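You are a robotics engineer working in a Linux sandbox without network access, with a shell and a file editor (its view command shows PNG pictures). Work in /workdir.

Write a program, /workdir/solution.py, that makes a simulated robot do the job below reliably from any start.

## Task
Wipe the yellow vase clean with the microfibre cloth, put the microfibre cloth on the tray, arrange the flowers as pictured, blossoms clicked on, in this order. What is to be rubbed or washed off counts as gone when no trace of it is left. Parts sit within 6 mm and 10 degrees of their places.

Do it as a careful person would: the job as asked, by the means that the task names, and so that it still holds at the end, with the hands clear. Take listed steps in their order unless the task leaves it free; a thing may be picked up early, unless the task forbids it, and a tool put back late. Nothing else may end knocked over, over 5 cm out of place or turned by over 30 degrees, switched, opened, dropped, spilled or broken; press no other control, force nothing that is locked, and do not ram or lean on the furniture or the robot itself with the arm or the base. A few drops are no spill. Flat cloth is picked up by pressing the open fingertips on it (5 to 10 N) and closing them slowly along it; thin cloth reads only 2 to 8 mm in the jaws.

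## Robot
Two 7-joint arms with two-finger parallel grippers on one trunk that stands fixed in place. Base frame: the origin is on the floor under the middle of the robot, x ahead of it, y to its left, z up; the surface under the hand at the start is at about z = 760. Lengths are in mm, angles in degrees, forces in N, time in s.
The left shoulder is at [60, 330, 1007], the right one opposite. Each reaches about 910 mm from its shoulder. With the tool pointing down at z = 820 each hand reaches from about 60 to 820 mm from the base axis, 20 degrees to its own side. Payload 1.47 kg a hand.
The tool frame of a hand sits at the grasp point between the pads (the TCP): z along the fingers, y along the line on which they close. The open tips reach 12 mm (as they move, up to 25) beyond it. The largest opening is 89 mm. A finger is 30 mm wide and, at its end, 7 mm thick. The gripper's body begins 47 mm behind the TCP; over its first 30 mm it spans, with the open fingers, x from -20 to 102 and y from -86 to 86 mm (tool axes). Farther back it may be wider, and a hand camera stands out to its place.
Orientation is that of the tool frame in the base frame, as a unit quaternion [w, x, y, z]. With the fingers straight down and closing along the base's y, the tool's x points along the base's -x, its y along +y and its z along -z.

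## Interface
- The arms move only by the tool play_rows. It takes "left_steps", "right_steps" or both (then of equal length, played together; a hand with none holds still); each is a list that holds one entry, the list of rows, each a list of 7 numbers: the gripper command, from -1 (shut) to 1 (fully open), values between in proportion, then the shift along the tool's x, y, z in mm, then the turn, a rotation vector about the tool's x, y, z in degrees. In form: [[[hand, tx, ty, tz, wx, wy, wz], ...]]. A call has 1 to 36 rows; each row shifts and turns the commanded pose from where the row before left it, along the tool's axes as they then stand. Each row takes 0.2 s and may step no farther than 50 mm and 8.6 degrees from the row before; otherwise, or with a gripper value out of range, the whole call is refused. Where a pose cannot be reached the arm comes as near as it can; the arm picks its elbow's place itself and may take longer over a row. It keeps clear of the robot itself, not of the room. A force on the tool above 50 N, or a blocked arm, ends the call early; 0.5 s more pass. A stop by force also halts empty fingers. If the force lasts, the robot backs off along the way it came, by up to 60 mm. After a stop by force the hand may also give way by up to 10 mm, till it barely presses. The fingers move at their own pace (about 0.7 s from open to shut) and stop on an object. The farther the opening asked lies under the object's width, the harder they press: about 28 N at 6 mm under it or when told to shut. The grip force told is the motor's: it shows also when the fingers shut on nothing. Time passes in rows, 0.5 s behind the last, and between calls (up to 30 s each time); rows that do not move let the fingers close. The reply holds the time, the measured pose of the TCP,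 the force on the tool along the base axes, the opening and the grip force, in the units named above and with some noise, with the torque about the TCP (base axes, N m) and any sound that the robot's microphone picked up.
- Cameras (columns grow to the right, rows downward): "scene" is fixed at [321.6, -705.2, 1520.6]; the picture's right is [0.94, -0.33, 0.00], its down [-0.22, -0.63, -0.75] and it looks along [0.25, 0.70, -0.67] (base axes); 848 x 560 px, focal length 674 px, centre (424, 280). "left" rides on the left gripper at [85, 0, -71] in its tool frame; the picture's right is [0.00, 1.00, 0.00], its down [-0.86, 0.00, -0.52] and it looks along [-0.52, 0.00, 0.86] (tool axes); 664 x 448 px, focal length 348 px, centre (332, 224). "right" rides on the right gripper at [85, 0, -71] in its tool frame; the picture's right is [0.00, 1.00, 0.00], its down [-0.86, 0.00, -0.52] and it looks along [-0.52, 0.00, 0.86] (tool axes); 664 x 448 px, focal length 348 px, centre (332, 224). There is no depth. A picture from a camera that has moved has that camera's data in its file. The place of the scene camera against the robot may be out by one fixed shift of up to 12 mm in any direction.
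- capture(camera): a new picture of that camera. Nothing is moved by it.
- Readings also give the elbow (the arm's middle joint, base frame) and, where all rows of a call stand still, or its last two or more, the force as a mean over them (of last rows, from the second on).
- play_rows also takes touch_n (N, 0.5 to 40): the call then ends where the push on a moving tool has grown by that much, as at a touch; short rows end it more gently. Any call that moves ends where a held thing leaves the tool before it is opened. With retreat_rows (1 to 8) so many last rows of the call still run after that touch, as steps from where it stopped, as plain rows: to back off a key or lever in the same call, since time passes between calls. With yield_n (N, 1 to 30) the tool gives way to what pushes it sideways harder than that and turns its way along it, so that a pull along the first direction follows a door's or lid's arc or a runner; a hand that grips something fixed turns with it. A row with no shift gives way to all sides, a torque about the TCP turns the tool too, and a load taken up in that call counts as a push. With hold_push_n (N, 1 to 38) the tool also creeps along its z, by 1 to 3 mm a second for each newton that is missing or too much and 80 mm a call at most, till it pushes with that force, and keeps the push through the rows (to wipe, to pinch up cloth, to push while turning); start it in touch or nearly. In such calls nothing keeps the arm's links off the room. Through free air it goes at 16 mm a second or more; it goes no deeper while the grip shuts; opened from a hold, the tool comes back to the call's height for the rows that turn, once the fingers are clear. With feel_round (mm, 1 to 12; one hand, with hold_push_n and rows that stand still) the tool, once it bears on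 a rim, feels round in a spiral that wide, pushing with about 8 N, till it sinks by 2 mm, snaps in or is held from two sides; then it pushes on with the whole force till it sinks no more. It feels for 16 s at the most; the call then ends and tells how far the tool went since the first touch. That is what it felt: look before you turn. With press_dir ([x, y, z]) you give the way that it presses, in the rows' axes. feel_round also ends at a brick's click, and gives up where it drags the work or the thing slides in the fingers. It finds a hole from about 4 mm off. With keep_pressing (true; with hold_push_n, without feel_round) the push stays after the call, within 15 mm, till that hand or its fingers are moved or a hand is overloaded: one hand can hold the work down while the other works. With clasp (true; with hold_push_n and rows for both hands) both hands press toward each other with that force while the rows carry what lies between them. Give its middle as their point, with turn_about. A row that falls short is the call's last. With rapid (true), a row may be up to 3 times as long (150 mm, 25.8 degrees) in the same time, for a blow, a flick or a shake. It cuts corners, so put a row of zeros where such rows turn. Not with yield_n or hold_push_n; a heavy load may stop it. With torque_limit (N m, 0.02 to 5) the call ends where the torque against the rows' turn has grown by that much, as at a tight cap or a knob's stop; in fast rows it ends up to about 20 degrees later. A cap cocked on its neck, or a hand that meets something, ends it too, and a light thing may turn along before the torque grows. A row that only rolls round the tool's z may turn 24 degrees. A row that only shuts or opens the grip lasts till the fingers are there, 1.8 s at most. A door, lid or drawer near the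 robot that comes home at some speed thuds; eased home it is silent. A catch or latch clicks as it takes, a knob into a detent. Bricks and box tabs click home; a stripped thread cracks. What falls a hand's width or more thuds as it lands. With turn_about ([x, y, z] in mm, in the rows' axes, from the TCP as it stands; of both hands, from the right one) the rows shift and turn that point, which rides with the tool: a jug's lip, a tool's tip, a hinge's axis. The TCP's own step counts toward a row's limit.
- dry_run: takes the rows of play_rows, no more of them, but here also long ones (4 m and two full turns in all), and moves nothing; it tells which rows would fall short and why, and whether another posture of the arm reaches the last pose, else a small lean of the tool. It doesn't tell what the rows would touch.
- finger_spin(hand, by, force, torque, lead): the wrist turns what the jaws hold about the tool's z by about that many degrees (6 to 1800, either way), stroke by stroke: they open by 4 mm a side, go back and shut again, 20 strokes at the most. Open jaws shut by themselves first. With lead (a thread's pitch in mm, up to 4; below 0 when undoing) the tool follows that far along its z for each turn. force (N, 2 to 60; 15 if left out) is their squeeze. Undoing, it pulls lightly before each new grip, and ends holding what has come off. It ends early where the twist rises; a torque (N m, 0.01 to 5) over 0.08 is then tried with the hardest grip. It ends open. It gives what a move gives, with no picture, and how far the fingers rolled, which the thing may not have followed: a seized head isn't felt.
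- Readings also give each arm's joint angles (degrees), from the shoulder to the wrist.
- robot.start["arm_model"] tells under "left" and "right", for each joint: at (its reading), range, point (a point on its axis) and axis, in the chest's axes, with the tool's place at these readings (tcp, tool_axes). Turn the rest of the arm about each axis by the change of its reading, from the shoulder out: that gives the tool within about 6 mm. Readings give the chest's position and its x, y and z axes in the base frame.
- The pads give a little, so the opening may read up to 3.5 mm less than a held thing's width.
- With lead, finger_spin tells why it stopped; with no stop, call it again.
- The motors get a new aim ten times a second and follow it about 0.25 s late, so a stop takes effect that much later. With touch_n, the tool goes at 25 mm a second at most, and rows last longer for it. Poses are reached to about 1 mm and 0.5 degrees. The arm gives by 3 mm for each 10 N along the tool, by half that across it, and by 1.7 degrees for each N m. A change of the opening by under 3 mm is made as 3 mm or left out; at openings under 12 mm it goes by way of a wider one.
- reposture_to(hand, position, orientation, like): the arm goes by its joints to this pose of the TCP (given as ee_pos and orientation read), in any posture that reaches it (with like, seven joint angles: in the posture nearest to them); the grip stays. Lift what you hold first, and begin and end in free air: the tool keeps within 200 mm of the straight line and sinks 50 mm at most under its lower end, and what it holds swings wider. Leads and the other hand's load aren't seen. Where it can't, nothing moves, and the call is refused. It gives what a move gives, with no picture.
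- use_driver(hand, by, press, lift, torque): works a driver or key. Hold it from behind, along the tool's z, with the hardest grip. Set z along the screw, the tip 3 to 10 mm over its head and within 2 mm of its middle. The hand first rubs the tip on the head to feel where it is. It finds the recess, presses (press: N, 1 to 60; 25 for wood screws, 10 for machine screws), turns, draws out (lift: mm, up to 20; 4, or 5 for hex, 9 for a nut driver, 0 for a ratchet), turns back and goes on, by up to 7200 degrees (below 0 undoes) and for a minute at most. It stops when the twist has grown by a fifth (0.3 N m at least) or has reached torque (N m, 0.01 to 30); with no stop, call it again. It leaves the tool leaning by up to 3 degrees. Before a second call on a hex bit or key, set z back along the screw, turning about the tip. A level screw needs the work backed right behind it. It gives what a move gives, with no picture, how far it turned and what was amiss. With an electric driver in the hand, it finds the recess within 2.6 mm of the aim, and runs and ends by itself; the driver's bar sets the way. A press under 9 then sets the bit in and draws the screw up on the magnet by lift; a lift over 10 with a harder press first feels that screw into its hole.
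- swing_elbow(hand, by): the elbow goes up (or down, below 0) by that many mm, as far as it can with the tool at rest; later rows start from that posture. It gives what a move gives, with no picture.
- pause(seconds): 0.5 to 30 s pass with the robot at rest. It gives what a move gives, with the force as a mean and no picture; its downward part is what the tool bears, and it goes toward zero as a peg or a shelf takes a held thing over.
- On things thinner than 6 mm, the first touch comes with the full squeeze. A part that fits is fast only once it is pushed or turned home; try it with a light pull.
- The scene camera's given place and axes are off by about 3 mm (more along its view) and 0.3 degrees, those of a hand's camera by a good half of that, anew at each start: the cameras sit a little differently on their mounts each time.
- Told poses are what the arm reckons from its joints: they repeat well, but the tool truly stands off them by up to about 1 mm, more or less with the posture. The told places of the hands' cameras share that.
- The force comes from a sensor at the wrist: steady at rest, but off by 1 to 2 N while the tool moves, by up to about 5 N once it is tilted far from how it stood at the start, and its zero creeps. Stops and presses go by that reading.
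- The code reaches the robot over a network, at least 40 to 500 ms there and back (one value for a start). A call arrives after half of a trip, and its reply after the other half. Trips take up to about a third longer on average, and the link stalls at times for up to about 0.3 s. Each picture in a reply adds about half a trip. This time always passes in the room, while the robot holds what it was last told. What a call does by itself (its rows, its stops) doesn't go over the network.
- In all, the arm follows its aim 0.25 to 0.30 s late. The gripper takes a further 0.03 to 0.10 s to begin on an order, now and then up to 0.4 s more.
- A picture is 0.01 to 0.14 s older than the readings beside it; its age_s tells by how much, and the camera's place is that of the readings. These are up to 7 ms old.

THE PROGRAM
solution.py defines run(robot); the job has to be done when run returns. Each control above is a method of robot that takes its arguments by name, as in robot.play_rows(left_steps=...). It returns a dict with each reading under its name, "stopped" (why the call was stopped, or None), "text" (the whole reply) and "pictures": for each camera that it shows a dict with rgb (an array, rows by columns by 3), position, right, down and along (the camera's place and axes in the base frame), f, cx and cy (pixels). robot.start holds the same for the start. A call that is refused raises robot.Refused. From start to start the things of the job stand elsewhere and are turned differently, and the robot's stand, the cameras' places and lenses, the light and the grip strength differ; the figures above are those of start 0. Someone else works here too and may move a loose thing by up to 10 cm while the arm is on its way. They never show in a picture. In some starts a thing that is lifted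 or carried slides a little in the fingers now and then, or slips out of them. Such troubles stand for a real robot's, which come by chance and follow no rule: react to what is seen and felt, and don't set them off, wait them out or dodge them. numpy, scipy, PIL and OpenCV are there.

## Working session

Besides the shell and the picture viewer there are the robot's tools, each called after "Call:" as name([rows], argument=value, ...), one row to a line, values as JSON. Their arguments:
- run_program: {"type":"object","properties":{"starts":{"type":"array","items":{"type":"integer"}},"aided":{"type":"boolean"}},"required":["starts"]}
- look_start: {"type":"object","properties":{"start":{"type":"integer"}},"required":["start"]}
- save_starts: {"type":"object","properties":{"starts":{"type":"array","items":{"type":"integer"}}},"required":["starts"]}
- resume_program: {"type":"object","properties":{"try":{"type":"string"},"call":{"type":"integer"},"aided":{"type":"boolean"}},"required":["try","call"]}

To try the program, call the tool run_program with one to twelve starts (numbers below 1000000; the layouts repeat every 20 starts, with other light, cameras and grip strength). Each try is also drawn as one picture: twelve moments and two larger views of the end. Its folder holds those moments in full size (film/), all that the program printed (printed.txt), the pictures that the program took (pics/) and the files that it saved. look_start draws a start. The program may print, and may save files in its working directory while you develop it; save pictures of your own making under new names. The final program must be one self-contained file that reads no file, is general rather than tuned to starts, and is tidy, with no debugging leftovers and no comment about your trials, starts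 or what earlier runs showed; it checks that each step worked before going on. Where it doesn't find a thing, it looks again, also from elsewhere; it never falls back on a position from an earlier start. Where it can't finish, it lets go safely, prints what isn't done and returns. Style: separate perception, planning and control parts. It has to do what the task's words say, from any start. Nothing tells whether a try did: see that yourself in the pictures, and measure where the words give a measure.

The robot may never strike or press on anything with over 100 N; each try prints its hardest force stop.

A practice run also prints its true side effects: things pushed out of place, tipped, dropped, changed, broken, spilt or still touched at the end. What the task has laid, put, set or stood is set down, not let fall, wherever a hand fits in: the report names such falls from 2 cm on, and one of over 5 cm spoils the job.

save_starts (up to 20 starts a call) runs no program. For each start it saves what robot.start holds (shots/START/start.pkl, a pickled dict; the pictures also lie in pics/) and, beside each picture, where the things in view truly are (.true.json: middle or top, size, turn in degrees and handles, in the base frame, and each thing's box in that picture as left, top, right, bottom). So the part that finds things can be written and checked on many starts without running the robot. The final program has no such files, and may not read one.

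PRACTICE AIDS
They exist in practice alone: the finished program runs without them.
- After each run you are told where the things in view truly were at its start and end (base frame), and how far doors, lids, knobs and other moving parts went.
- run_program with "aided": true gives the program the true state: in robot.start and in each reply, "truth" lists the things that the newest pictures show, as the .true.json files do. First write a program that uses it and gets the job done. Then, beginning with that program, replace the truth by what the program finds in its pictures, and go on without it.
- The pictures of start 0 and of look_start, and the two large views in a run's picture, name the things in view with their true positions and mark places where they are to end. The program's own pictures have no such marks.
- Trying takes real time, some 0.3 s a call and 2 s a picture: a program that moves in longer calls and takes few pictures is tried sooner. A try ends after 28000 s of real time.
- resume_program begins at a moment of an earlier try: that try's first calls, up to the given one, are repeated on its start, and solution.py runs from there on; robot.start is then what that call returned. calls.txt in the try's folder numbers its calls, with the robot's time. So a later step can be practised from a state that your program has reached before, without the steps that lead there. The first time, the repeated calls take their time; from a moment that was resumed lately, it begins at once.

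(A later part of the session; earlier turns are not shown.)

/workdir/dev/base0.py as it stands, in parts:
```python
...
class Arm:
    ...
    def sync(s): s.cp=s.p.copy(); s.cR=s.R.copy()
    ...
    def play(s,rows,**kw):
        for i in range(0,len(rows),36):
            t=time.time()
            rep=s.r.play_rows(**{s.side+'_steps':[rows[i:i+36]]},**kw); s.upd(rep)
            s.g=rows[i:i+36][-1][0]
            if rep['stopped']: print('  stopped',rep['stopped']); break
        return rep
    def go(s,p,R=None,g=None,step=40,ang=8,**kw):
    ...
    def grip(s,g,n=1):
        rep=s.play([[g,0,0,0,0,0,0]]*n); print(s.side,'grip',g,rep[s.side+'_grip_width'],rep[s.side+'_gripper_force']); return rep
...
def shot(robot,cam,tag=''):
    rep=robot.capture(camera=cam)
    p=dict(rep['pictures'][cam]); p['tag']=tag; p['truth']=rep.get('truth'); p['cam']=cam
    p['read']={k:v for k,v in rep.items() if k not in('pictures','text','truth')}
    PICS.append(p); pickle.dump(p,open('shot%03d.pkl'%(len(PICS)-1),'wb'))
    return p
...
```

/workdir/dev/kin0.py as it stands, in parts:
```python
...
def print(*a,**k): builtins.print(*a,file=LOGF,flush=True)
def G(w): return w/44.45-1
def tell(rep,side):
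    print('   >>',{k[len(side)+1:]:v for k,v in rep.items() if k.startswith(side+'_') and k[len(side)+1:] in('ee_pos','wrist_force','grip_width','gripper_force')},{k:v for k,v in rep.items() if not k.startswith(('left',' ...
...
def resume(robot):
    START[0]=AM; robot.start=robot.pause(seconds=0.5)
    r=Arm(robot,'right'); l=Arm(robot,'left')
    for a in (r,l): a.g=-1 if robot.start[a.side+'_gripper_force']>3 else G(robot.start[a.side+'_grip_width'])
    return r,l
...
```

```bash
cd /workdir; cat dev/vt.py dev/am.py dev/mont.py dev/all.py; cat dev/e7.py
```

```text
import numpy as np,cv2,pickle,glob,json
from mont import mont
def unit(v):
    v=np.asarray(v,float); return v/np.linalg.norm(v)
def L(run,i): return pickle.load(open(glob.glob(f'/workdir/runs/{run:03d}_*')[0]+f'/shot{i:03d}.pkl','rb'))
def proj(p,X):
    d=np.asarray(X,float)-p['position']; z=d@p['along']
    return np.stack([p['cx']+p['f']*(d@p['right'])/z,p['cy']+p['f']*(d@p['down'])/z],-1)
def ray(p,uv): return unit(p['along']+p['right']*(uv[0]-p['cx'])/p['f']+p['down']*(uv[1]-p['cy'])/p['f'])
def tri(obs):
    A=np.zeros((3,3));b=np.zeros(3)
    for p,uv in obs:
        d=ray(p,uv);M=np.eye(3)-np.outer(d,d);A+=M;b+=M@p['position']
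    X=np.linalg.solve(A,b); return X,[np.round(proj(p,X)-uv,1) for p,uv in obs]
def rect(p,o,ex,ey,xr,yr,s=6,grid=5,gain=1.0):
    xs=np.arange(xr[0],xr[1],1/s);ys=np.arange(yr[1],yr[0],-1/s)
    X=np.asarray(o,float)+xs[None,:,None]*np.asarray(ex)+ys[:,None,None]*np.asarray(ey)
    uv=(proj(p,X)-0.5).astype(np.float32)
    im=cv2.remap(p['rgb'],uv[...,0],uv[...,1],cv2.INTER_CUBIC)
    im=(255*(im/255.)**(1/gain)).astype(np.uint8); ov=im.copy()
    for x in range(-300,300,grid):
        c=(255,255,0) if x==0 else (255,255,255)
        if xr[0]<=x<xr[1]:
            u=int(round((x-xr[0])*s)); cv2.line(ov,(u,0),(u,len(ys)),c,1)
            if x%(2*grid)==0: cv2.putText(im,str(x),(u-8,len(ys)-4),0,0.4,(255,0,0),1)
        if yr[0]<x<=yr[1]:
            v=int(round((yr[1]-x)*s)); cv2.line(ov,(0,v),(len(xs),v),c,1)
            if x%(2*grid)==0: cv2.putText(im,str(x),(2,v+4),0,0.4,(255,0,0),1)
    return cv2.addWeighted(im,0.75,ov,0.25,0)
def side(p,o,ax,xr,yr,**k):
    ax=unit(ax); ex=unit(np.cross(np.asarray(o)+ax*np.mean(yr)-p['position'],ax)); return rect(p,o,ex,ax,xr,yr,**k)
def truth(s):
    out={}
    for c in ['scene','right','left']:
        for t in json.load(open(f'/workdir/shots/{s}/pics/000_{c}.true.json'))['things']:
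            out[(t['name'],tuple(t.get('centre',t.get('top'))))]=t
    return list(out.values())
def S0(s): return pickle.load(open(f'/workdir/shots/{s}/start.pkl','rb'))
def crop(p,X,h=60,s=4,gain=1.3):
    u,v=proj(p,X).round().astype(int); im=cv2.copyMakeBorder(p['rgb'],400,400,400,400,0)[v+400-h:v+400+h,u+400-h:u+400+h]
    return cv2.resize((255*(im/255.)**(1/gain)).astype(np.uint8),None,fx=s,fy=s,interpolation=cv2.INTER_CUBIC)
AM={'arm_model': {'left': {'at': [67.32, -41.03, -38.48, 126.57, -24.11, 87.96, -142.72], 'range': [[-175.0, 175.0], [-116.0, 118.0], [-175.0, 175.0], [-3.0, 181.0], [-175.0, 175.0], [-95.0, 178.0], [-175.0, 175.0]], 'point': [[60.0, 330.0, 0.0], [60.0, 330.0, 0.0], [-14.1, 507.5, 221.0], [27.9, 491.5, 248.0], [321.4, 307.5, 306.1], [321.4, 307.5, 306.1], [381.7, 261.5, 209.0]], 'axis': [[0.0, 0.0, -1.0], [0.9227, 0.3855, 0.0], [0.2531, -0.6057, -0.7544], [0.5414, 0.7349, -0.4084], [-0.7947, 0.6059, 0.0368], [0.6063, 0.7952, -0.0002], [0.0011, -0.0006, 1.0]], 'slides': [False, False, False, False, False, False, False], 'tcp': [381.6, 261.6, 59.2], 'tool_axes': [[-1.0, 0.0008, 0.0011], [0.0008, 1.0, 0.0006], [-0.0011, 0.0006, -1.0]]}, 'right': {'at': [39.17, -12.66, -0.71, 112.86, -0.16, 79.73, -141.61], 'range': [[-175.0, 175.0], [-116.0, 118.0], [-175.0, 175.0], [-3.0, 181.0], [-175.0, 175.0], [-95.0, 178.0], [-175.0, 175.0]], 'point': [[60.0, -330.0, 0.0], [60.0, -330.0, 0.0], [10.2, -370.6, 285.9], [50.3, -338.7, 297.4], [325.0, -120.4, 313.0], [325.0, -120.4, 313.0], [384.6, -73.1, 216.1]], 'axis': [[0.0, 0.0, 1.0], [-0.6316, 0.7753, 0.0], [-0.1699, -0.1384, 0.9757], [-0.6222, 0.7828, 0.0027], [0.7702, 0.6128, -0.1772], [-0.6226, 0.7825, -0.0001], [0.0009, 0.0006, -1.0]], 'slides': [False, False, False, False, False, False, False], 'tcp':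 [384.7, -73.0, 66.3], 'tool_axes': [[-1.0, -0.0021, -0.0009], [-0.0021, 1.0, 0.0006], [0.0009, 0.0006, -1.0]]}}, 'chest position': [0.1, 0.1, 1007.0]}
import sys,glob,pickle,numpy as np,cv2
def mont(ims,out,cols=2,scale=1.0,labels=None):
    h=max(i.shape[0] for i in ims); w=max(i.shape[1] for i in ims)
    rows=(len(ims)+cols-1)//cols
    W=np.zeros((rows*h,cols*w,3),np.uint8)
    for k,i in enumerate(ims):
        i=np.ascontiguousarray(i).copy()
        cv2.putText(i,str(labels[k] if labels else k),(4,18),0,0.6,(255,255,0),2)
        W[(k//cols)*h:(k//cols)*h+i.shape[0],(k%cols)*w:(k%cols)*w+i.shape[1]]=i
    if scale!=1: W=cv2.resize(W,None,fx=scale,fy=scale,interpolation=cv2.INTER_CUBIC if scale>1 else cv2.INTER_AREA)
    cv2.imwrite(out,W[...,::-1])
if __name__=='__main__':
    d=sys.argv[1]; ids=[int(x) for x in sys.argv[2].split(',')]
    cols=int(sys.argv[3]) if len(sys.argv)>3 else 2
    sc=float(sys.argv[4]) if len(sys.argv)>4 else 1
    mont([pickle.load(open(f'{d}/shot{i:03d}.pkl','rb'))['rgb'] for i in ids],'/workdir/v/m.png',cols,sc,ids)
import sys,glob,pickle,cv2
from mont import mont
d=glob.glob('/workdir/runs/%03d_*'%int(sys.argv[1]))[0]
fs=sorted(glob.glob(d+'/shot*.pkl'))
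if len(sys.argv)>2 and sys.argv[2]!='-': fs=[fs[int(i)] for i in sys.argv[2].split(',') if int(i)<len(fs)]
w=int(sys.argv[4]) if len(sys.argv)>4 else 498
mont([cv2.resize(pickle.load(open(f,'rb'))['rgb'],(w,int(w*448/664)),interpolation=cv2.INTER_AREA) for f in fs],'/workdir/v/m.png',int(sys.argv[3]) if len(sys.argv)>3 else 3,1,[f[-7:-4] for f in fs])
def cl(p): print('  CLOTH',[{k:v for k,v in t.items() if k!='name'} for t in p['truth'] if 'cloth' in t['name']]); tr(p,['vase'])
PZ=[0,10,25,45,60,75,90,105,120,130,140];PR=[28,38,47,51.5,50,46,40,34,31,31.5,35]
def run(robot):
    START[0]=robot.start
    r=Arm(robot,'right'); l=Arm(robot,'left')
    V=np.array([433,135,0.]); C=np.array([655,215,0.]); am=-83-90-4
    R=tool(0,0,180)
    jump(l,C+[0,0,900],R)
    Rr=tool(50)
    jump(r,V+[0,0,960],Rr); r.go(V+[0,0,903],Rr); tell(r.grip(-1),'right'); cl(shot(robot,'right'))
    l.go(C+[0,0,815],R,g=G(60))
    tell(l.go(C+[0,0,775],R,step=5,touch_n=4),'left')
    rows=[[G(w),0,0,0,0,0,0] for w in np.linspace(52,4,7)]+[[-1,0,0,0,0,0,0]]
    tell(l.play(rows,hold_push_n=7),'left'); l.sync()
    Rw=along(dirv(am+180-25,-28),dirv(am+180-25+90,0))
    def surf(az,z,off): 
        return V+[0,0,760+z]+np.interp(z,PZ,PR)*dirv(am+az,0)+off*dirv(am+az,18)-25*Rw[:,2]
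    p1=C+[0,0,920]; p2=np.array([430,330,930.]); p3=surf(0,85,70)+[0,50,25]
    R2=l.cR@Rot.from_rotvec(0.6*Rot.from_matrix(l.cR.T@Rw).as_rotvec()).as_matrix()
    rows=l.rows(p1,R,-1,48,8.4,l.cp,l.cR)+l.rows(p2,R2,-1,48,8.4,p1,R)+l.rows(p3,Rw,-1,48,8.4,p2,R2)
    l.play(rows); l.cp,l.cR=p3,Rw
    l.go(surf(0,85,30),Rw); cl(shot(robot,'right'))
    tell(l.go(surf(0,85,-5),Rw,step=5,touch_n=3),'left'); n=dirv(am,18); print('off',(l.p-surf(0,85,0))@n)
    for k in range(2):
        pts=[surf(a,z,0) for a,z in [(0,85),(0,100),(0,85),(0,70),(0,55),(0,70),(0,85),(0,100),(0,85),(0,70),(0,55),(0,70),(0,85)]]
        rows=[[-1,*map(float,Rw.T@(b-a)),0,0,0] for a,b in zip(pts,pts[1:])]
        rep=l.play(rows,hold_push_n=6+3*k,press_dir=[float(x) for x in Rw.T@-n]); tell(rep,'left'); tell(rep,'right'); print('off',(l.p-surf(0,85,0))@n); l.sync()
        cl(shot(robot,'right'))
        l.go(surf(0,85,70)+[0,30,10],Rw); cl(shot(robot,'right'))
        if k==0: l.go(surf(0,85,15),Rw); tell(l.go(surf(0,85,-5),Rw,step=5,touch_n=3),'left')
```

View /workdir/start0/pics/000_scene.png

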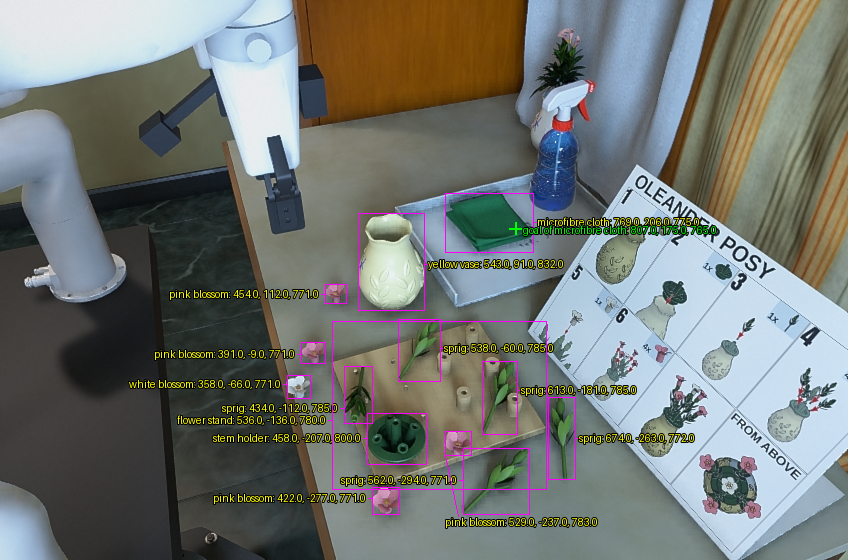

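```bash
cd /workdir; cat dev/e4.py dev/e5.py; cat runs/007_start16/calls.txt | tail -60; ls runs/007_start16 runs/006_start16
```

```text
def resume(robot):
    START[0]=AM; robot.start=robot.pause(seconds=0.5)
    r=Arm(robot,'right'); l=Arm(robot,'left')
    for a in (r,l): a.g=-1 if robot.start[a.side+'_gripper_force']>3 else G(robot.start[a.side+'_grip_width'])
    return r,l
def run(robot):
    import os; print(os.getcwd(),os.path.exists('/workdir/shots'))
    r,l=resume(robot)
    V=np.array([433,135,0.])
    l.go(l.p+[0,120,0]); view(l,V+[0,0,975],-25,0,210,up=5)
    R=r.R
    r.go(V+[-1,-1,1068],R); shot(robot,'right'); p=shot(robot,'left'); tr(p,['holder','vase','sprig'])
    for z in (1055,1040,1025,1000):
        rep=r.go(V+[-1,-1,z],R,step=3,touch_n=3); tell(rep,'right')
        if rep['stopped']: break
    p=shot(robot,'left'); tr(p,['holder','vase','sprig'])
    rep=r.play([[-1,0,0,0,0,0,0]]*5,hold_push_n=10); tell(rep,'right'); print(rep['text'][-300:])
    p=shot(robot,'left'); tr(p,['holder','vase','sprig'])
    r.grip(G(30)); r.go(r.p+[0,0,60]); shot(robot,'right');p=shot(robot,'left'); tr(p,['holder','vase','sprig'])
    # blossom
    B=np.array([461,-179,772.]); R=tool(77)
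    r.go(B+[0,0,330],R,g=G(55)); r.go(B+[0,0,80],R); shot(robot,'right'); r.go(B+[0,0,34],R); tell(r.grip(-1),'right'); shot(robot,'right')
    r.go(B+[0,0,330],R); r.go(V+[-1,-1,1075],R); shot(robot,'right');p=shot(robot,'left'); tr(p,['holder','vase','sprig','blossom'])
def press(r,n,step):
    for i in range(n):
        rep=r.play([[r.g,0,0,step,0,0,0]]); tell(rep,'right')
        if np.linalg.norm(rep['right_wrist_force'])>22: break
    r.sync()
def run(robot):
    r,l=resume(robot)
    V=np.array([433,135,0.])
    view(l,V+[0,0,985],-80,0,210,up=5)
    R=r.R
    r.go(V+[0,0,1062],R); shot(robot,'right'); p=shot(robot,'left'); tr(p,['sprig','blossom'])
    tell(r.go(V+[0,0,1040],R,step=2,touch_n=2),'right')
    press(r,7,1.0)
    p=shot(robot,'left'); tr(p,['sprig','blossom'])
    r.grip(G(50)); r.go(r.p+[0,0,60]); shot(robot,'right');p=shot(robot,'left'); tr(p,['holder','vase','sprig','blossom'])
    # outer sprig, toward the right arm
    R=tool(90); S=np.array([527,-19,890.])
    r.go(S+[0,0,220],R,g=G(35)); r.go(S+[0,0,6],R); tell(r.grip(-1),'right'); r.go(S+[0,0,200],R); p=shot(robot,'right')
    off=r.R.T@(np.array(near(p,'sprig',r.p)['centre'])-r.p); print('off',off)
    a=dirv(51-180,70); M=V+[0,0,882+33.7]+25.5*dirv(51-180,0)
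    R=along(-a,dirv(51-180+60,0))
    def tcp(d): return M+a*(d+59)-R@off
    r.go(tcp(50),R); r.go(tcp(6),R); shot(robot,'right'); p=shot(robot,'left'); tr(p,['holder','vase','sprig'])
    tell(r.go(tcp(-36),R,step=3,touch_n=3),'right'); print('depth',(r.p-tcp(0))@a)
    if (r.p-tcp(0))@a>-10:
        rep=r.play([[-1,0,0,0,0,0,0]]*5,hold_push_n=5,feel_round=5); tell(rep,'right'); r.sync()
        tell(r.go(r.p-a*35,R,step=3,touch_n=3),'right'); print('depth',(r.p-tcp(0))@a)
    p=shot(robot,'left'); tr(p,['holder','vase','sprig'])
    r.grip(G(28)); r.go(r.p+60*a); p=shot(robot,'right'); shot(robot,'left'); tr(p,['holder','vase','sprig'])
    t=near(p,'sprig',M+30*a); c=np.array(t['centre']); a2=dirv(51-180,90-t['tilt']); top=c+59*a2; print('top',top)
    B=np.array([268,-76,760.]); R=tool(75)
    r.go(B+[0,0,330],R,g=G(55)); r.go(B+[0,0,34],R); tell(r.grip(-1),'right'); r.go(B+[0,0,330],R); p=shot(robot,'right')
    off=r.R.T@(np.array(near(p,'blossom',r.p)['centre'])-r.p); print('off',off)
    R=along(-a2,dirv(51-180+60,0))
    def tcp(d): return top+a2*(d+11.5)-R@off
    r.go(tcp(50),R); r.go(tcp(5),R); shot(robot,'right'); p=shot(robot,'left'); tr(p,['holder','vase','sprig','blossom'])
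    tell(r.go(tcp(-12),R,step=2,touch_n=2),'right'); print('depth',(r.p-tcp(0))@a2)
    press(r,6,1.0); print('depth',(r.p-tcp(0))@a2)
    p=shot(robot,'left'); tr(p,['holder','vase','sprig','blossom'])
    r.grip(G(45)); r.go(r.p+60*a2); p=shot(robot,'right'); shot(robot,'left'); tr(p,['holder','vase','sprig','blossom'])
48 58.8 s capture
49 61.2 s play_rows
50 63.6 s play_rows
51 63.7 s capture
52 63.9 s capture
53 65.0 s pause
54 66.7 s reposture_to
55 66.8 s capture
56 67.9 s play_rows
57 68.0 s capture
58 68.2 s capture
59 69.7 s play_rows
60 70.6 s play_rows
61 71.4 s play_rows
62 72.3 s play_rows
63 73.2 s play_rows
64 74.0 s play_rows
65 74.9 s play_rows
66 75.7 s play_rows
67 75.8 s capture
68 77.4 s play_rows
69 78.6 s play_rows
70 78.7 s capture
71 78.9 s capture
72 80.8 s play_rows
73 82.8 s play_rows
74 84.1 s play_rows
75 85.7 s play_rows
76 85.8 s capture
77 87.7 s play_rows
78 88.8 s play_rows
79 88.9 s capture
80 89.1 s capture
81 92.8 s play_rows
82 93.0 s capture
83 94.1 s play_rows
84 95.3 s play_rows
85 95.4 s capture
86 95.6 s capture
87 97.5 s play_rows
88 99.8 s play_rows
89 101.4 s play_rows
90 103.7 s play_rows
91 103.8 s capture
92 105.7 s play_rows
93 106.8 s play_rows
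94 106.9 s capture
95 107.0 s capture
96 108.6 s play_rows
97 109.5 s play_rows
98 110.4 s play_rows
99 111.2 s play_rows
100 112.1 s play_rows
101 112.9 s play_rows
102 113.8 s play_rows
103 113.9 s capture
104 115.5 s play_rows
105 116.5 s play_rows
106 116.6 s capture
107 116.8 s capture
runs/006_start16:
calls.txt
film
film.png
log.txt
pics
printed.txt
shot000.pkl
shot001.pkl
shot002.pkl
shot003.pkl
shot004.pkl
shot005.pkl
shot006.pkl
shot007.pkl
shot008.pkl
shot009.pkl
solution.py

runs/007_start16:
calls.txt
film
film.png
log.txt
pics
printed.txt
shot000.pkl
shot001.pkl
shot002.pkl
shot003.pkl
shot004.pkl
shot005.pkl
shot006.pkl
shot007.pkl
shot008.pkl
shot009.pkl
shot010.pkl
shot011.pkl
shot012.pkl
shot013.pkl
shot014.pkl
shot015.pkl
shot016.pkl
shot017.pkl
solution.py
```

```bash
cd /workdir/dev; python3 all.py 7 - 3 520; cat ../runs/007_start16/log.txt | cut -c1-260 | head -80
```

```text
left jump [ 414.9  237.8 1039.2] err 0.2 like [-13. -23.  -5. 142.  58.  80.  62.] e 0.0 got [-12.7, -23.4, -5.0, 142.5, 57.6, 80.1, 62.0] t 66.7 real 3.6 None
right go [ 433.  135. 1062.] err 0.6 0.0 F [-0.1, 0.2, -0.1] w 32.8 t 67.9 q [37.9, 26.6, 19.6, 67.1, -8.7, 87.5, 159.2]
   TRUTH [('sprig', [527.0, -19.0, 831.0], -90.0, 3), ('sprig', [433.0, 135.0, 967.0], -90.0, 2), ('white blossom', [434.0, 135.0, 1040.0], 77.0, 0)]
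  stopped stopped in row 4 (right hand): the force on the tool changed by as much as was asked; the commanded pose now lies on the row's line, as far along as the tool got
right go [ 433.  135. 1040.] err 19.5 0.0 F [-0.1, 0.3, 1.2] w 32.8 t 69.7 q [38.0, 26.6, 19.6, 67.7, -8.7, 87.0, 159.2]
   >> {'ee_pos': [433.2, 135.5, 1059.5], 'wrist_force': [-0.1, 0.3, 1.2], 'grip_width': 32.8, 'gripper_force': 21.3} {'time_s': 69.7}
   >> {'ee_pos': [433.2, 135.6, 1059.4], 'wrist_force': [-0.2, 0.2, 2.4], 'grip_width': 32.8, 'gripper_force': 21.1} {'time_s': 70.6}
   >> {'ee_pos': [433.2, 135.7, 1059.4], 'wrist_force': [0.0, 0.2, 3.8], 'grip_width': 32.8, 'gripper_force': 22.3} {'time_s': 71.4}
   >> {'ee_pos': [433.2, 136.0, 1059.4], 'wrist_force': [-0.2, 0.1, 4.9], 'grip_width': 32.8, 'gripper_force': 22.3} {'time_s': 72.3}
   >> {'ee_pos': [433.4, 135.9, 1059.4], 'wrist_force': [-0.3, 0.1, 5.9], 'grip_width': 32.8, 'gripper_force': 21.9} {'time_s': 73.2}
   >> {'ee_pos': [433.4, 135.8, 1059.3], 'wrist_force': [-0.4, 0.2, 6.9], 'grip_width': 32.8, 'gripper_force': 21.8} {'time_s': 74.0}
   >> {'ee_pos': [433.5, 135.8, 1059.3], 'wrist_force': [-0.4, 0.3, 8.1], 'grip_width': 32.8, 'gripper_force': 22.1} {'time_s': 74.9}
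   >> {'ee_pos': [433.6, 135.9, 1059.2], 'wrist_force': [-0.3, 0.3, 9.4], 'grip_width': 32.8, 'gripper_force': 22.0} {'time_s': 75.7}
   TRUTH [('sprig', [527.0, -19.0, 831.0], -90.0, 3), ('sprig', [433.0, 136.0, 966.0], -90.0, 3), ('white blossom', [434.0, 136.0, 1037.0], 77.0, 1)]
right grip 0.12485939257592804 49.6 0.0
   resync [-0.2 -0.6 -6.9]
right go [ 433.6  135.8 1118.9] err 6.9 0.7 F [-0.4, 0.2, 0.1] w 49.6 t 78.6 q [40.9, 31.1, 18.8, 51.6, -9.7, 98.5, 159.0]
   TRUTH [('yellow vase', [433.0, 135.0, 832.0], -82.0, 0), ('stem holder', [433.0, 134.0, 910.0], 51.0, 0), ('sprig', [527.0, -19.0, 831.0], -90.0, 3), ('sprig', [433.0, 136.0, 967.0], -90.0, 3)]
right go [ 527.  -19. 1110.] err 0.6 0.4 F [-0.6, 0.3, 0.0] w 34.8 t 80.8 q [22.0, 19.6, 15.8, 68.9, -5.2, 91.9, 126.6]
right go [527. -19. 896.] err 1.4 0.2 F [-0.2, 0.1, -0.2] w 34.8 t 82.8 q [21.5, 22.0, 13.9, 101.0, -6.0, 57.8, 127.5]
right grip -1 11.2 21.9
   >> {'ee_pos': [527.7, -18.1, 895.3], 'wrist_force': [-0.1, 0.2, 0.0], 'grip_width': 11.2, 'gripper_force': 21.9} {'time_s': 84.1}
right go [ 527.  -19. 1090.] err 0.7 0.2 F [-0.4, 0.0, -0.4] w 11.2 t 85.7 q [23.0, 18.6, 14.0, 73.3, -4.3, 88.7, 126.2]
off [5.99700711e-01 1.15974560e-02 6.72002993e+01]
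right go [ 378.8   68.9 1081.4] err 0.3 0.4 F [-0.2, 0.1, 0.2] w 11.2 t 87.7 q [28.5, -10.3, 21.0, 115.2, 5.3, 54.2, 114.6]
right go [ 388.3   80.6 1040. ] err 0.5 0.4 F [-0.1, 0.1, 0.1] w 11.2 t 88.8 q [28.3, -6.2, 22.1, 118.1, 3.6, 47.5, 116.0]
   TRUTH [('yellow vase', [433.0, 135.0, 832.0], -82.0, 0), ('stem holder', [433.0, 134.0, 910.0], 51.0, 0), ('sprig', [402.0, 98.0, 976.0], -66.0, 19), ('sprig', [433.0, 136.0, 967.0], -90.0, 3)]
  stopped stopped in row 15 (right hand): the force on the tool changed by as much as was asked; the commanded pose now lies on the row's line, as far along as the tool got
right go [ 397.3   91.8 1000.6] err 5.3 0.4 F [0.5, 0.4, 0.5] w 11.2 t 92.8 q [28.3, -2.0, 22.8, 119.5, 1.4, 42.0, 117.5]
   >> {'ee_pos': [396.6, 91.3, 1005.8], 'wrist_force': [0.5, 0.4, 0.5], 'grip_width': 11.2, 'gripper_force': 21.2} {'time_s': 92.8}
depth -30.8053213531857
   TRUTH [('yellow vase', [433.0, 135.0, 832.0], -82.0, 0), ('stem holder', [434.0, 136.0, 910.0], 51.0, 0), ('sprig', [411.0, 108.0, 943.0], -66.0, 19), ('sprig', [434.0, 137.0, 967.0], -90.0, 3)]
right grip -0.3700787401574803 28.0 0.1
right go [ 383.7   75.4 1062.2] err 0.9 0.1 F [-0.6, 0.4, 0.1] w 28.0 t 95.3 q [28.0, -8.5, 21.9, 116.6, 4.7, 51.0, 115.1]
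   TRUTH [('yellow vase', [433.0, 135.0, 832.0], -82.0, 0), ('stem holder', [434.0, 136.0, 910.0], 51.0, 0), ('sprig', [410.0, 106.0, 942.0], -66.0, 23), ('sprig', [434.0, 137.0, 967.0], -90.0, 3)]
top [395.49219107  88.08434801 996.30978635]
right go [ 268.  -76. 1090.] err 0.7 0.4 F [0.0, 0.0, 0.1] w 55.2 t 97.5 q [23.0, -31.4, 20.3, 123.5, 10.2, 86.3, 144.8]
right go [268. -76. 794.] err 1.6 0.5 F [-0.5, 0.0, 0.0] w 55.2 t 99.8 q [19.9, -7.6, 32.3, 157.4, 7.8, 29.6, 150.0]
right grip -1 32.8 21.6
   >> {'ee_pos': [267.8, -77.4, 794.5], 'wrist_force': [-0.2, 0.1, 0.1], 'grip_width': 32.8, 'gripper_force': 21.6} {'time_s': 101.4}
right go [ 268.  -76. 1090.] err 0.7 0.5 F [0.1, 0.1, 0.0] w 32.8 t 103.7 q [23.6, -31.1, 19.9, 123.4, 9.9, 86.5, 145.0]
off [-1.55871318 -1.33489384 23.09303946]
right go [ 374.2   60.6 1073.4] err 0.8 0.5 F [-0.1, 0.1, 0.1] w 32.8 t 105.7 q [28.0, -14.0, 21.2, 121.0, 7.0, 49.3, 112.9]
right go [ 385.2   74.2 1032. ] err 1.0 0.4 F [0.0, 0.1, 0.4] w 32.8 t 106.8 q [27.4, -9.1, 22.8, 123.4, 5.0, 42.1, 114.6]
   TRUTH [('yellow vase', [433.0, 135.0, 832.0], -82.0, 0), ('stem holder', [434.0, 136.0, 910.0], 51.0, 0), ('sprig', [410.0, 106.0, 942.0], -66.0, 23), ('sprig', [434.0, 137.0, 967.0], -90.0, 3), ('pink blossom', [391.0, 82.0, 1010.0], 39.0, 23)]
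  stopped stopped in row 5 (right hand): the force on the tool changed by as much as was asked; the commanded pose now lies on the row's line, as far along as the tool got
right go [ 389.4   79.4 1016.4] err 12.5 0.4 F [-0.4, -0.3, 0.6] w 32.8 t 108.6 q [27.4, -8.4, 23.0, 123.4, 4.7, 41.5, 114.8]
   >> {'ee_pos': [385.9, 75.9, 1027.8], 'wrist_force': [-0.4, -0.3, 0.6], 'grip_width': 32.8, 'gripper_force': 21.9} {'time_s': 108.6}
depth 0.4523671346012489
   >> {'ee_pos': [385.9, 75.8, 1027.6], 'wrist_force': [-0.7, -0.6, 1.9], 'grip_width': 32.8, 'gripper_force': 22.3} {'time_s': 109.5}
   >> {'ee_pos': [386.9, 75.6, 1027.0], 'wrist_force': [-1.2, -1.0, 3.6], 'grip_width': 32.8, 'gripper_force': 21.8} {'time_s': 110.4}
   >> {'ee_pos': [386.9, 76.4, 1027.0], 'wrist_force': [-1.4, -1.4, 5.0], 'grip_width': 32.8, 'gripper_force': 22.0} {'time_s': 111.2}
   >> {'ee_pos': [387.0, 76.3, 1026.9], 'wrist_force': [-1.4, -1.4, 4.9], 'grip_width': 32.8, 'gripper_force': 21.7} {'time_s': 112.1}
   >> {'ee_pos': [387.4, 77.1, 1027.4], 'wrist_force': [-1.8, -2.3, 7.6], 'grip_width': 32.8, 'gripper_force': 22.3} {'time_s': 112.9}
   >> {'ee_pos': [387.5, 77.2, 1027.3], 'wrist_force': [-2.3, -2.6, 8.8], 'grip_width': 32.8, 'gripper_force': 21.8} {'time_s': 113.8}
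depth -0.7960690527241714
   TRUTH [('yellow vase', [433.0, 135.0, 832.0], -82.0, 0), ('stem holder', [435.0, 136.0, 910.0], 51.0, 0), ('sprig', [411.0, 107.0, 942.0], -66.0, 22), ('sprig', [435.0, 138.0, 967.0], -90.0, 3), ('pink blossom', [394.0, 86.0, 1007.0], 39.0, 24)]
right grip 0.01237345331833506 44.8 0.1
   resync [ 1.   0.1 -6. ]
right go [ 372.3   58.6 1082.6] err 6.1 0.8 F [-0.3, -0.2, 0.0] w 44.8 t 116.5 q [27.4, -14.3, 21.5, 120.7, 7.5, 50.1, 112.6]
   TRUTH [('yellow vase', [433.0, 135.0, 832.0], -82.0, 0), ('stem holder', [435.0, 136.0, 910.0], 51.0, 0), ('sprig', [411.0, 106.0, 942.0], -66.0, 23), ('sprig', [434.0, 138.0, 967.0], -90.0, 3)]
```

View /workdir/v/m.png

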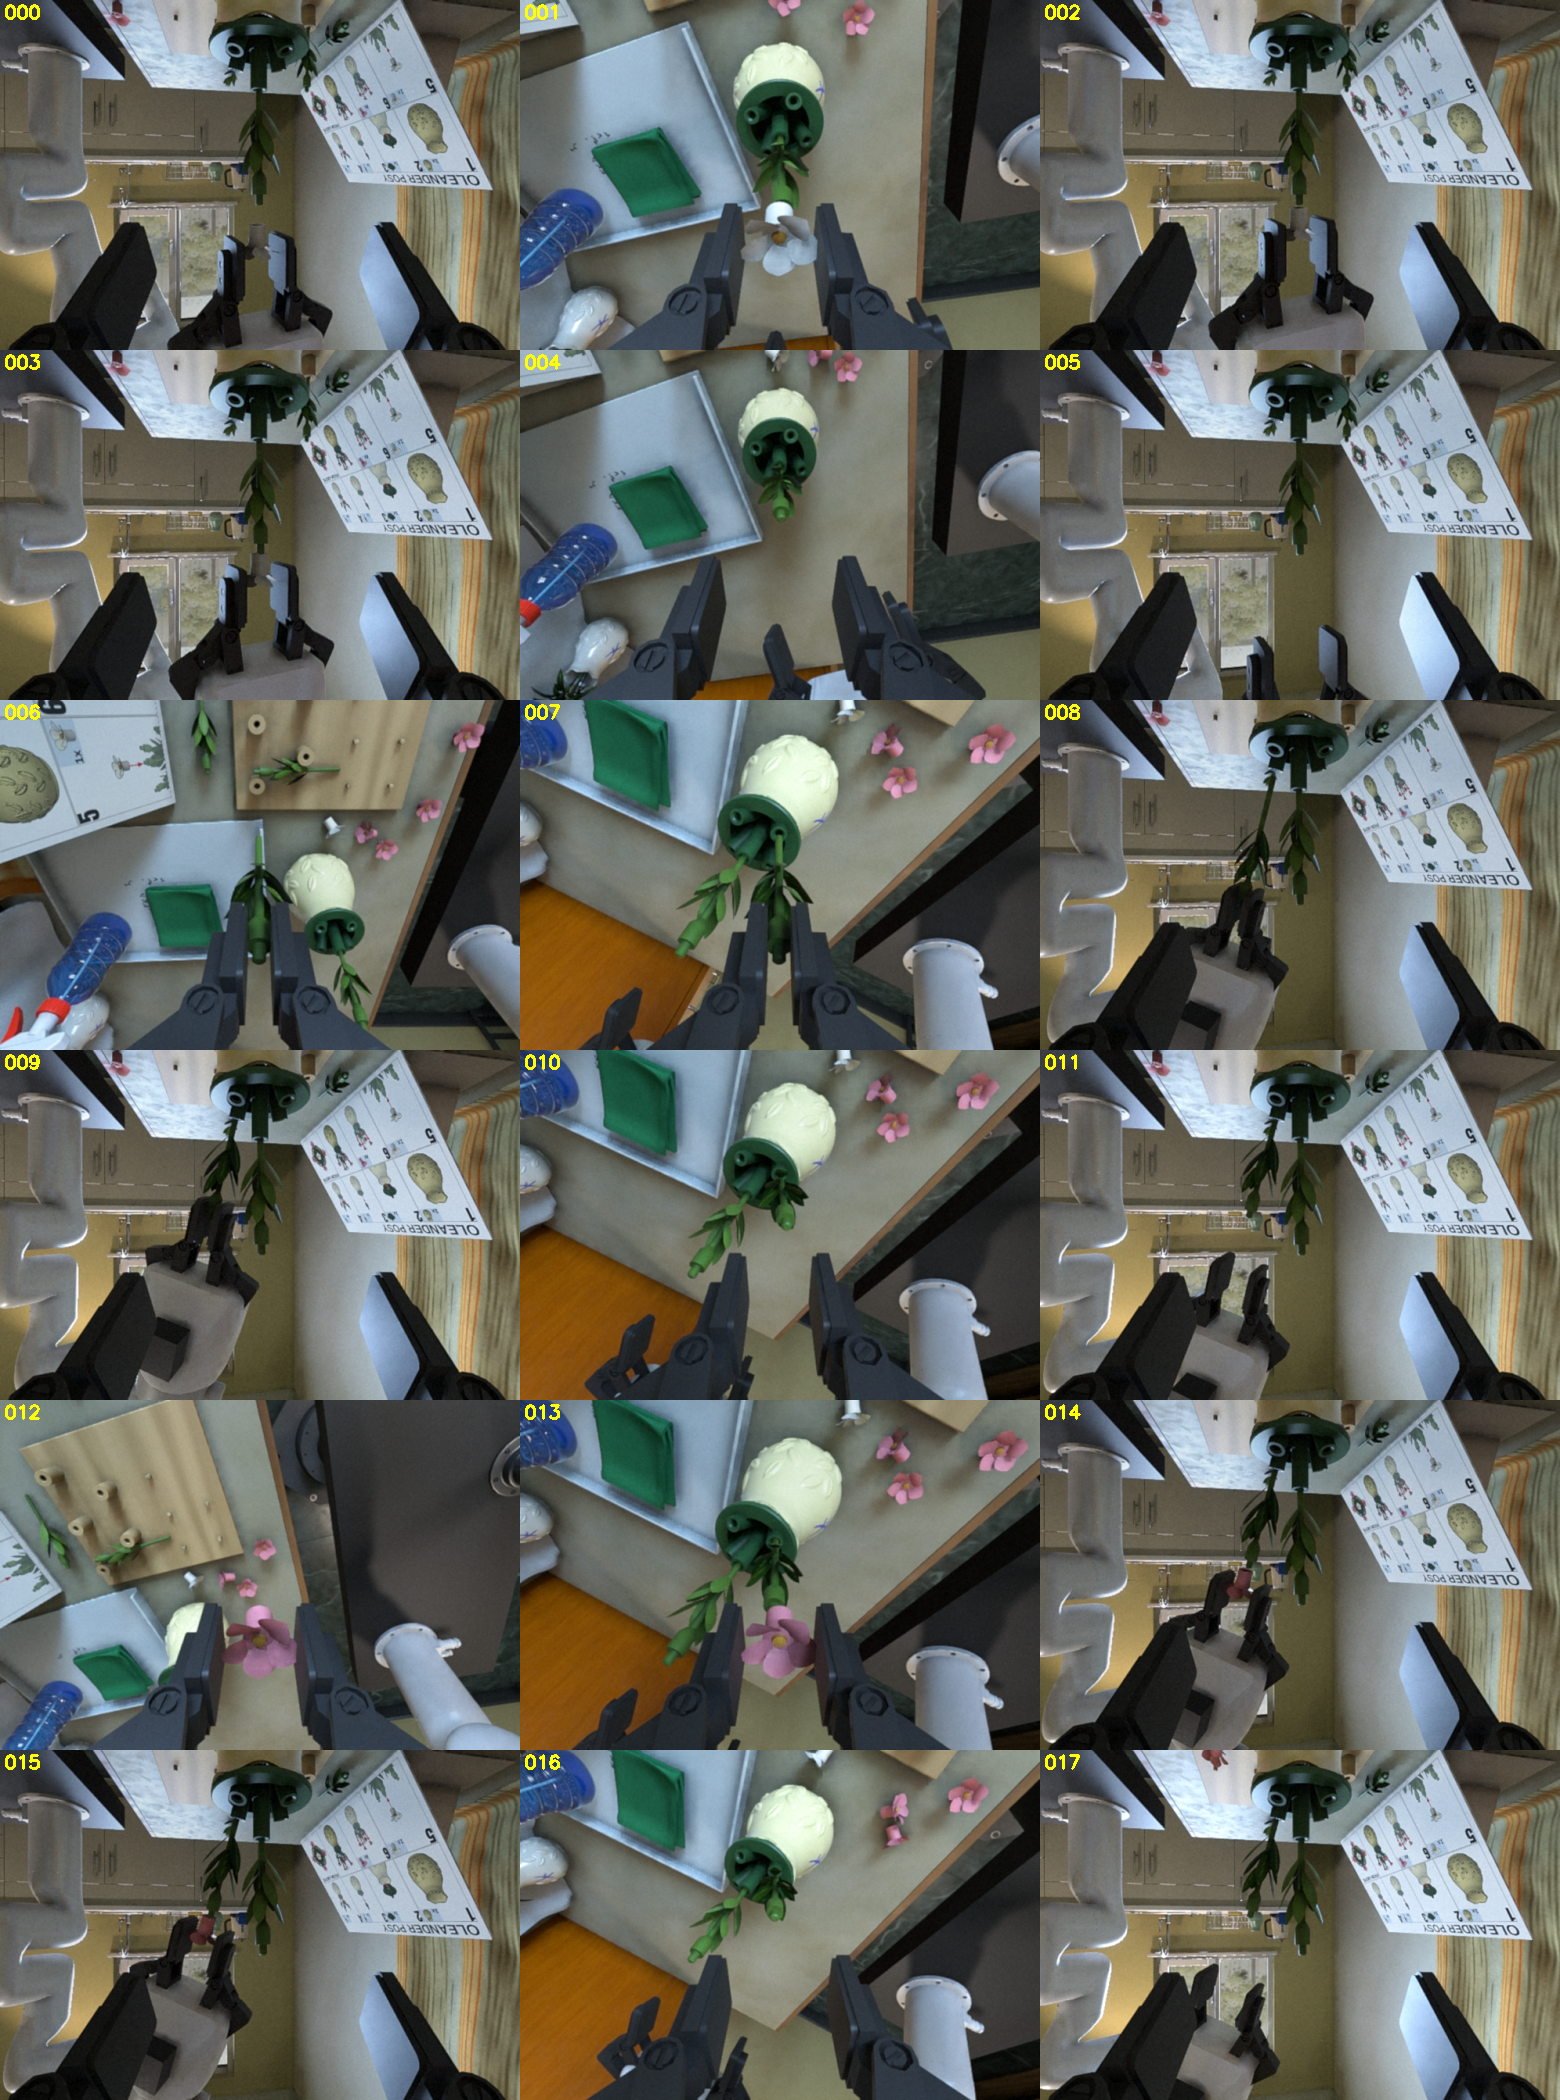

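```bash
cd /workdir/dev; cat > e8.py <<'E'
def st(robot,r):
    p=shot(robot,'right'); 
    print('   T',[(t['name'][:5],t['centre'],t['yaw'],t['tilt']) for t in p['truth'] if ('sprig' in t['name'] or 'bloss' in t['name']) and t['centre'][2]>900], r.p)
    return p
def run(robot):
    r,l=resume(robot)
    V=np.array([433,135,0.]); R=r.R
    r.go(r.p+[0,0,15],R); st(robot,r)
    tell(r.go(r.p+[0,0,-30],R,step=2,touch_n=1.5),'right'); z0=r.p[2]
    rep=r.play([[-1,0,0,0,0,0,0]]*5,hold_push_n=20,feel_round=6); tell(rep,'right'); print(rep['text'][-500:]); r.sync()
    st(robot,r); shot(robot,'left')
    if r.p[2]>z0-4:
        r.go(r.p+[0,0,12],R); st(robot,r)
        c=np.array([433,135,z0+5.])
        for dx,dy in [(0,0),(-1.5,0),(0,-1.5),(1.5,0),(0,1.5),(-3,0),(0,-3),(3,0),(0,3),(-2,-2),(2,-2),(2,2),(-2,2)]:
            r.go(c+[dx,dy,0],R); rep=r.go(c+[dx,dy,-16],R,step=2,touch_n=2); tell(rep,'right'); print('probe',dx,dy,r.p[2]-z0)
            if r.p[2]<z0-1.2: break
            r.go(r.p+[0,0,6],R)
        st(robot,r)
        for f in (5,10,15,20,25,30):
            rep=r.play([[-1,0,0,0,0,0,0]]*6,hold_push_n=f); tell(rep,'right'); print(f,r.p[2]-z0,rep['text'][-200:])
            if 'click' in rep['text']: break
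        r.sync(); st(robot,r); shot(robot,'left')
    r.grip(G(50)); r.go(r.p+[0,0,60]); st(robot,r); shot(robot,'left')
E
cat base0.py kin0.py am.py e8.py > ../solution.py
```

```text
(no output)
```

Call:
resume_program(try="007_start16", call=58, aided=true)

```text
start 16: the program ran to its end; ended at 128 s after 39 calls; force stops 0; side effects: posy bloom0 is still touched; picture: runs/010_start16/film.png
truly, at the start (base frame, mm): microfibre cloth middle [660.0, 216.0, 775.0], its own corners [[600.0, 276.0, 768.0], [598.0, 266.0, 774.0], [590.0, 264.0, 780.0], [606.0, 277.0, 785.0]], 27% lying open; yellow vase middle [433.0, 135.0, 832.0], turned -83.0 degrees; tray top [697.0, 184.0, 765.0], turned -87.0 degrees; stem holder middle [290.0, -218.0, 788.0], turned 73.0 degrees; sprig middle [528.0, -19.0, 831.0], turned -90.0 degrees; sprig middle [528.0, -89.0, 831.0], turned -90.0 degrees; sprig middle [595.0, -89.0, 773.0], turned -142.0 degrees; sprig middle [477.0, -36.0, 785.0], turned 89.0 degrees; sprig middle [447.0, -289.0, 773.0], turned 26.0 degrees; white blossom middle [461.0, -179.0, 783.0], turned 77.0 degrees; pink blossom middle [406.0, 39.0, 771.0], turned -73.0 degrees; pink blossom middle [286.0, 15.0, 771.0], turned -65.0 degrees; pink blossom middle [331.0, 78.0, 771.0], turned -105.0 degrees; pink blossom middle [268.0, -76.0, 771.0], turned 3.0 degrees; flower stand middle [440.0, -90.0, 780.0], turned -90.0 degrees; spray head middle [807.0, 251.0, 890.0], turned -175.0 degrees
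truly, at the end (base frame, mm): microfibre cloth middle [660.0, 216.0, 775.0], its own corners [[600.0, 276.0, 768.0], [598.0, 266.0, 774.0], [590.0, 264.0, 780.0], [606.0, 277.0, 785.0]], 27% lying open; yellow vase middle [433.0, 135.0, 832.0], turned -82.0 degrees; tray top [697.0, 184.0, 765.0], turned -87.0 degrees; stem holder middle [443.0, 132.0, 929.0], turned 61.0 degrees; sprig middle [527.0, -19.0, 831.0], turned -90.0 degrees; sprig middle [433.0, 134.0, 985.0], turned -75.0 degrees; sprig middle [595.0, -89.0, 773.0], turned -142.0 degrees; sprig middle [477.0, -36.0, 785.0], turned 89.0 degrees; sprig middle [447.0, -289.0, 773.0], turned 26.0 degrees; white blossom middle [424.0, 139.0, 1047.0], turned 91.0 degrees; pink blossom middle [406.0, 39.0, 771.0], turned -73.0 degrees; pink blossom middle [286.0, 15.0, 771.0], turned -65.0 degrees; pink blossom middle [331.0, 78.0, 771.0], turned -105.0 degrees; pink blossom middle [268.0, -76.0, 771.0], turned 3.0 degrees; flower stand middle [440.0, -90.0, 780.0], turned -90.0 degrees; tray middle [697.0, 184.0, 772.0], turned -87.0 degrees
```

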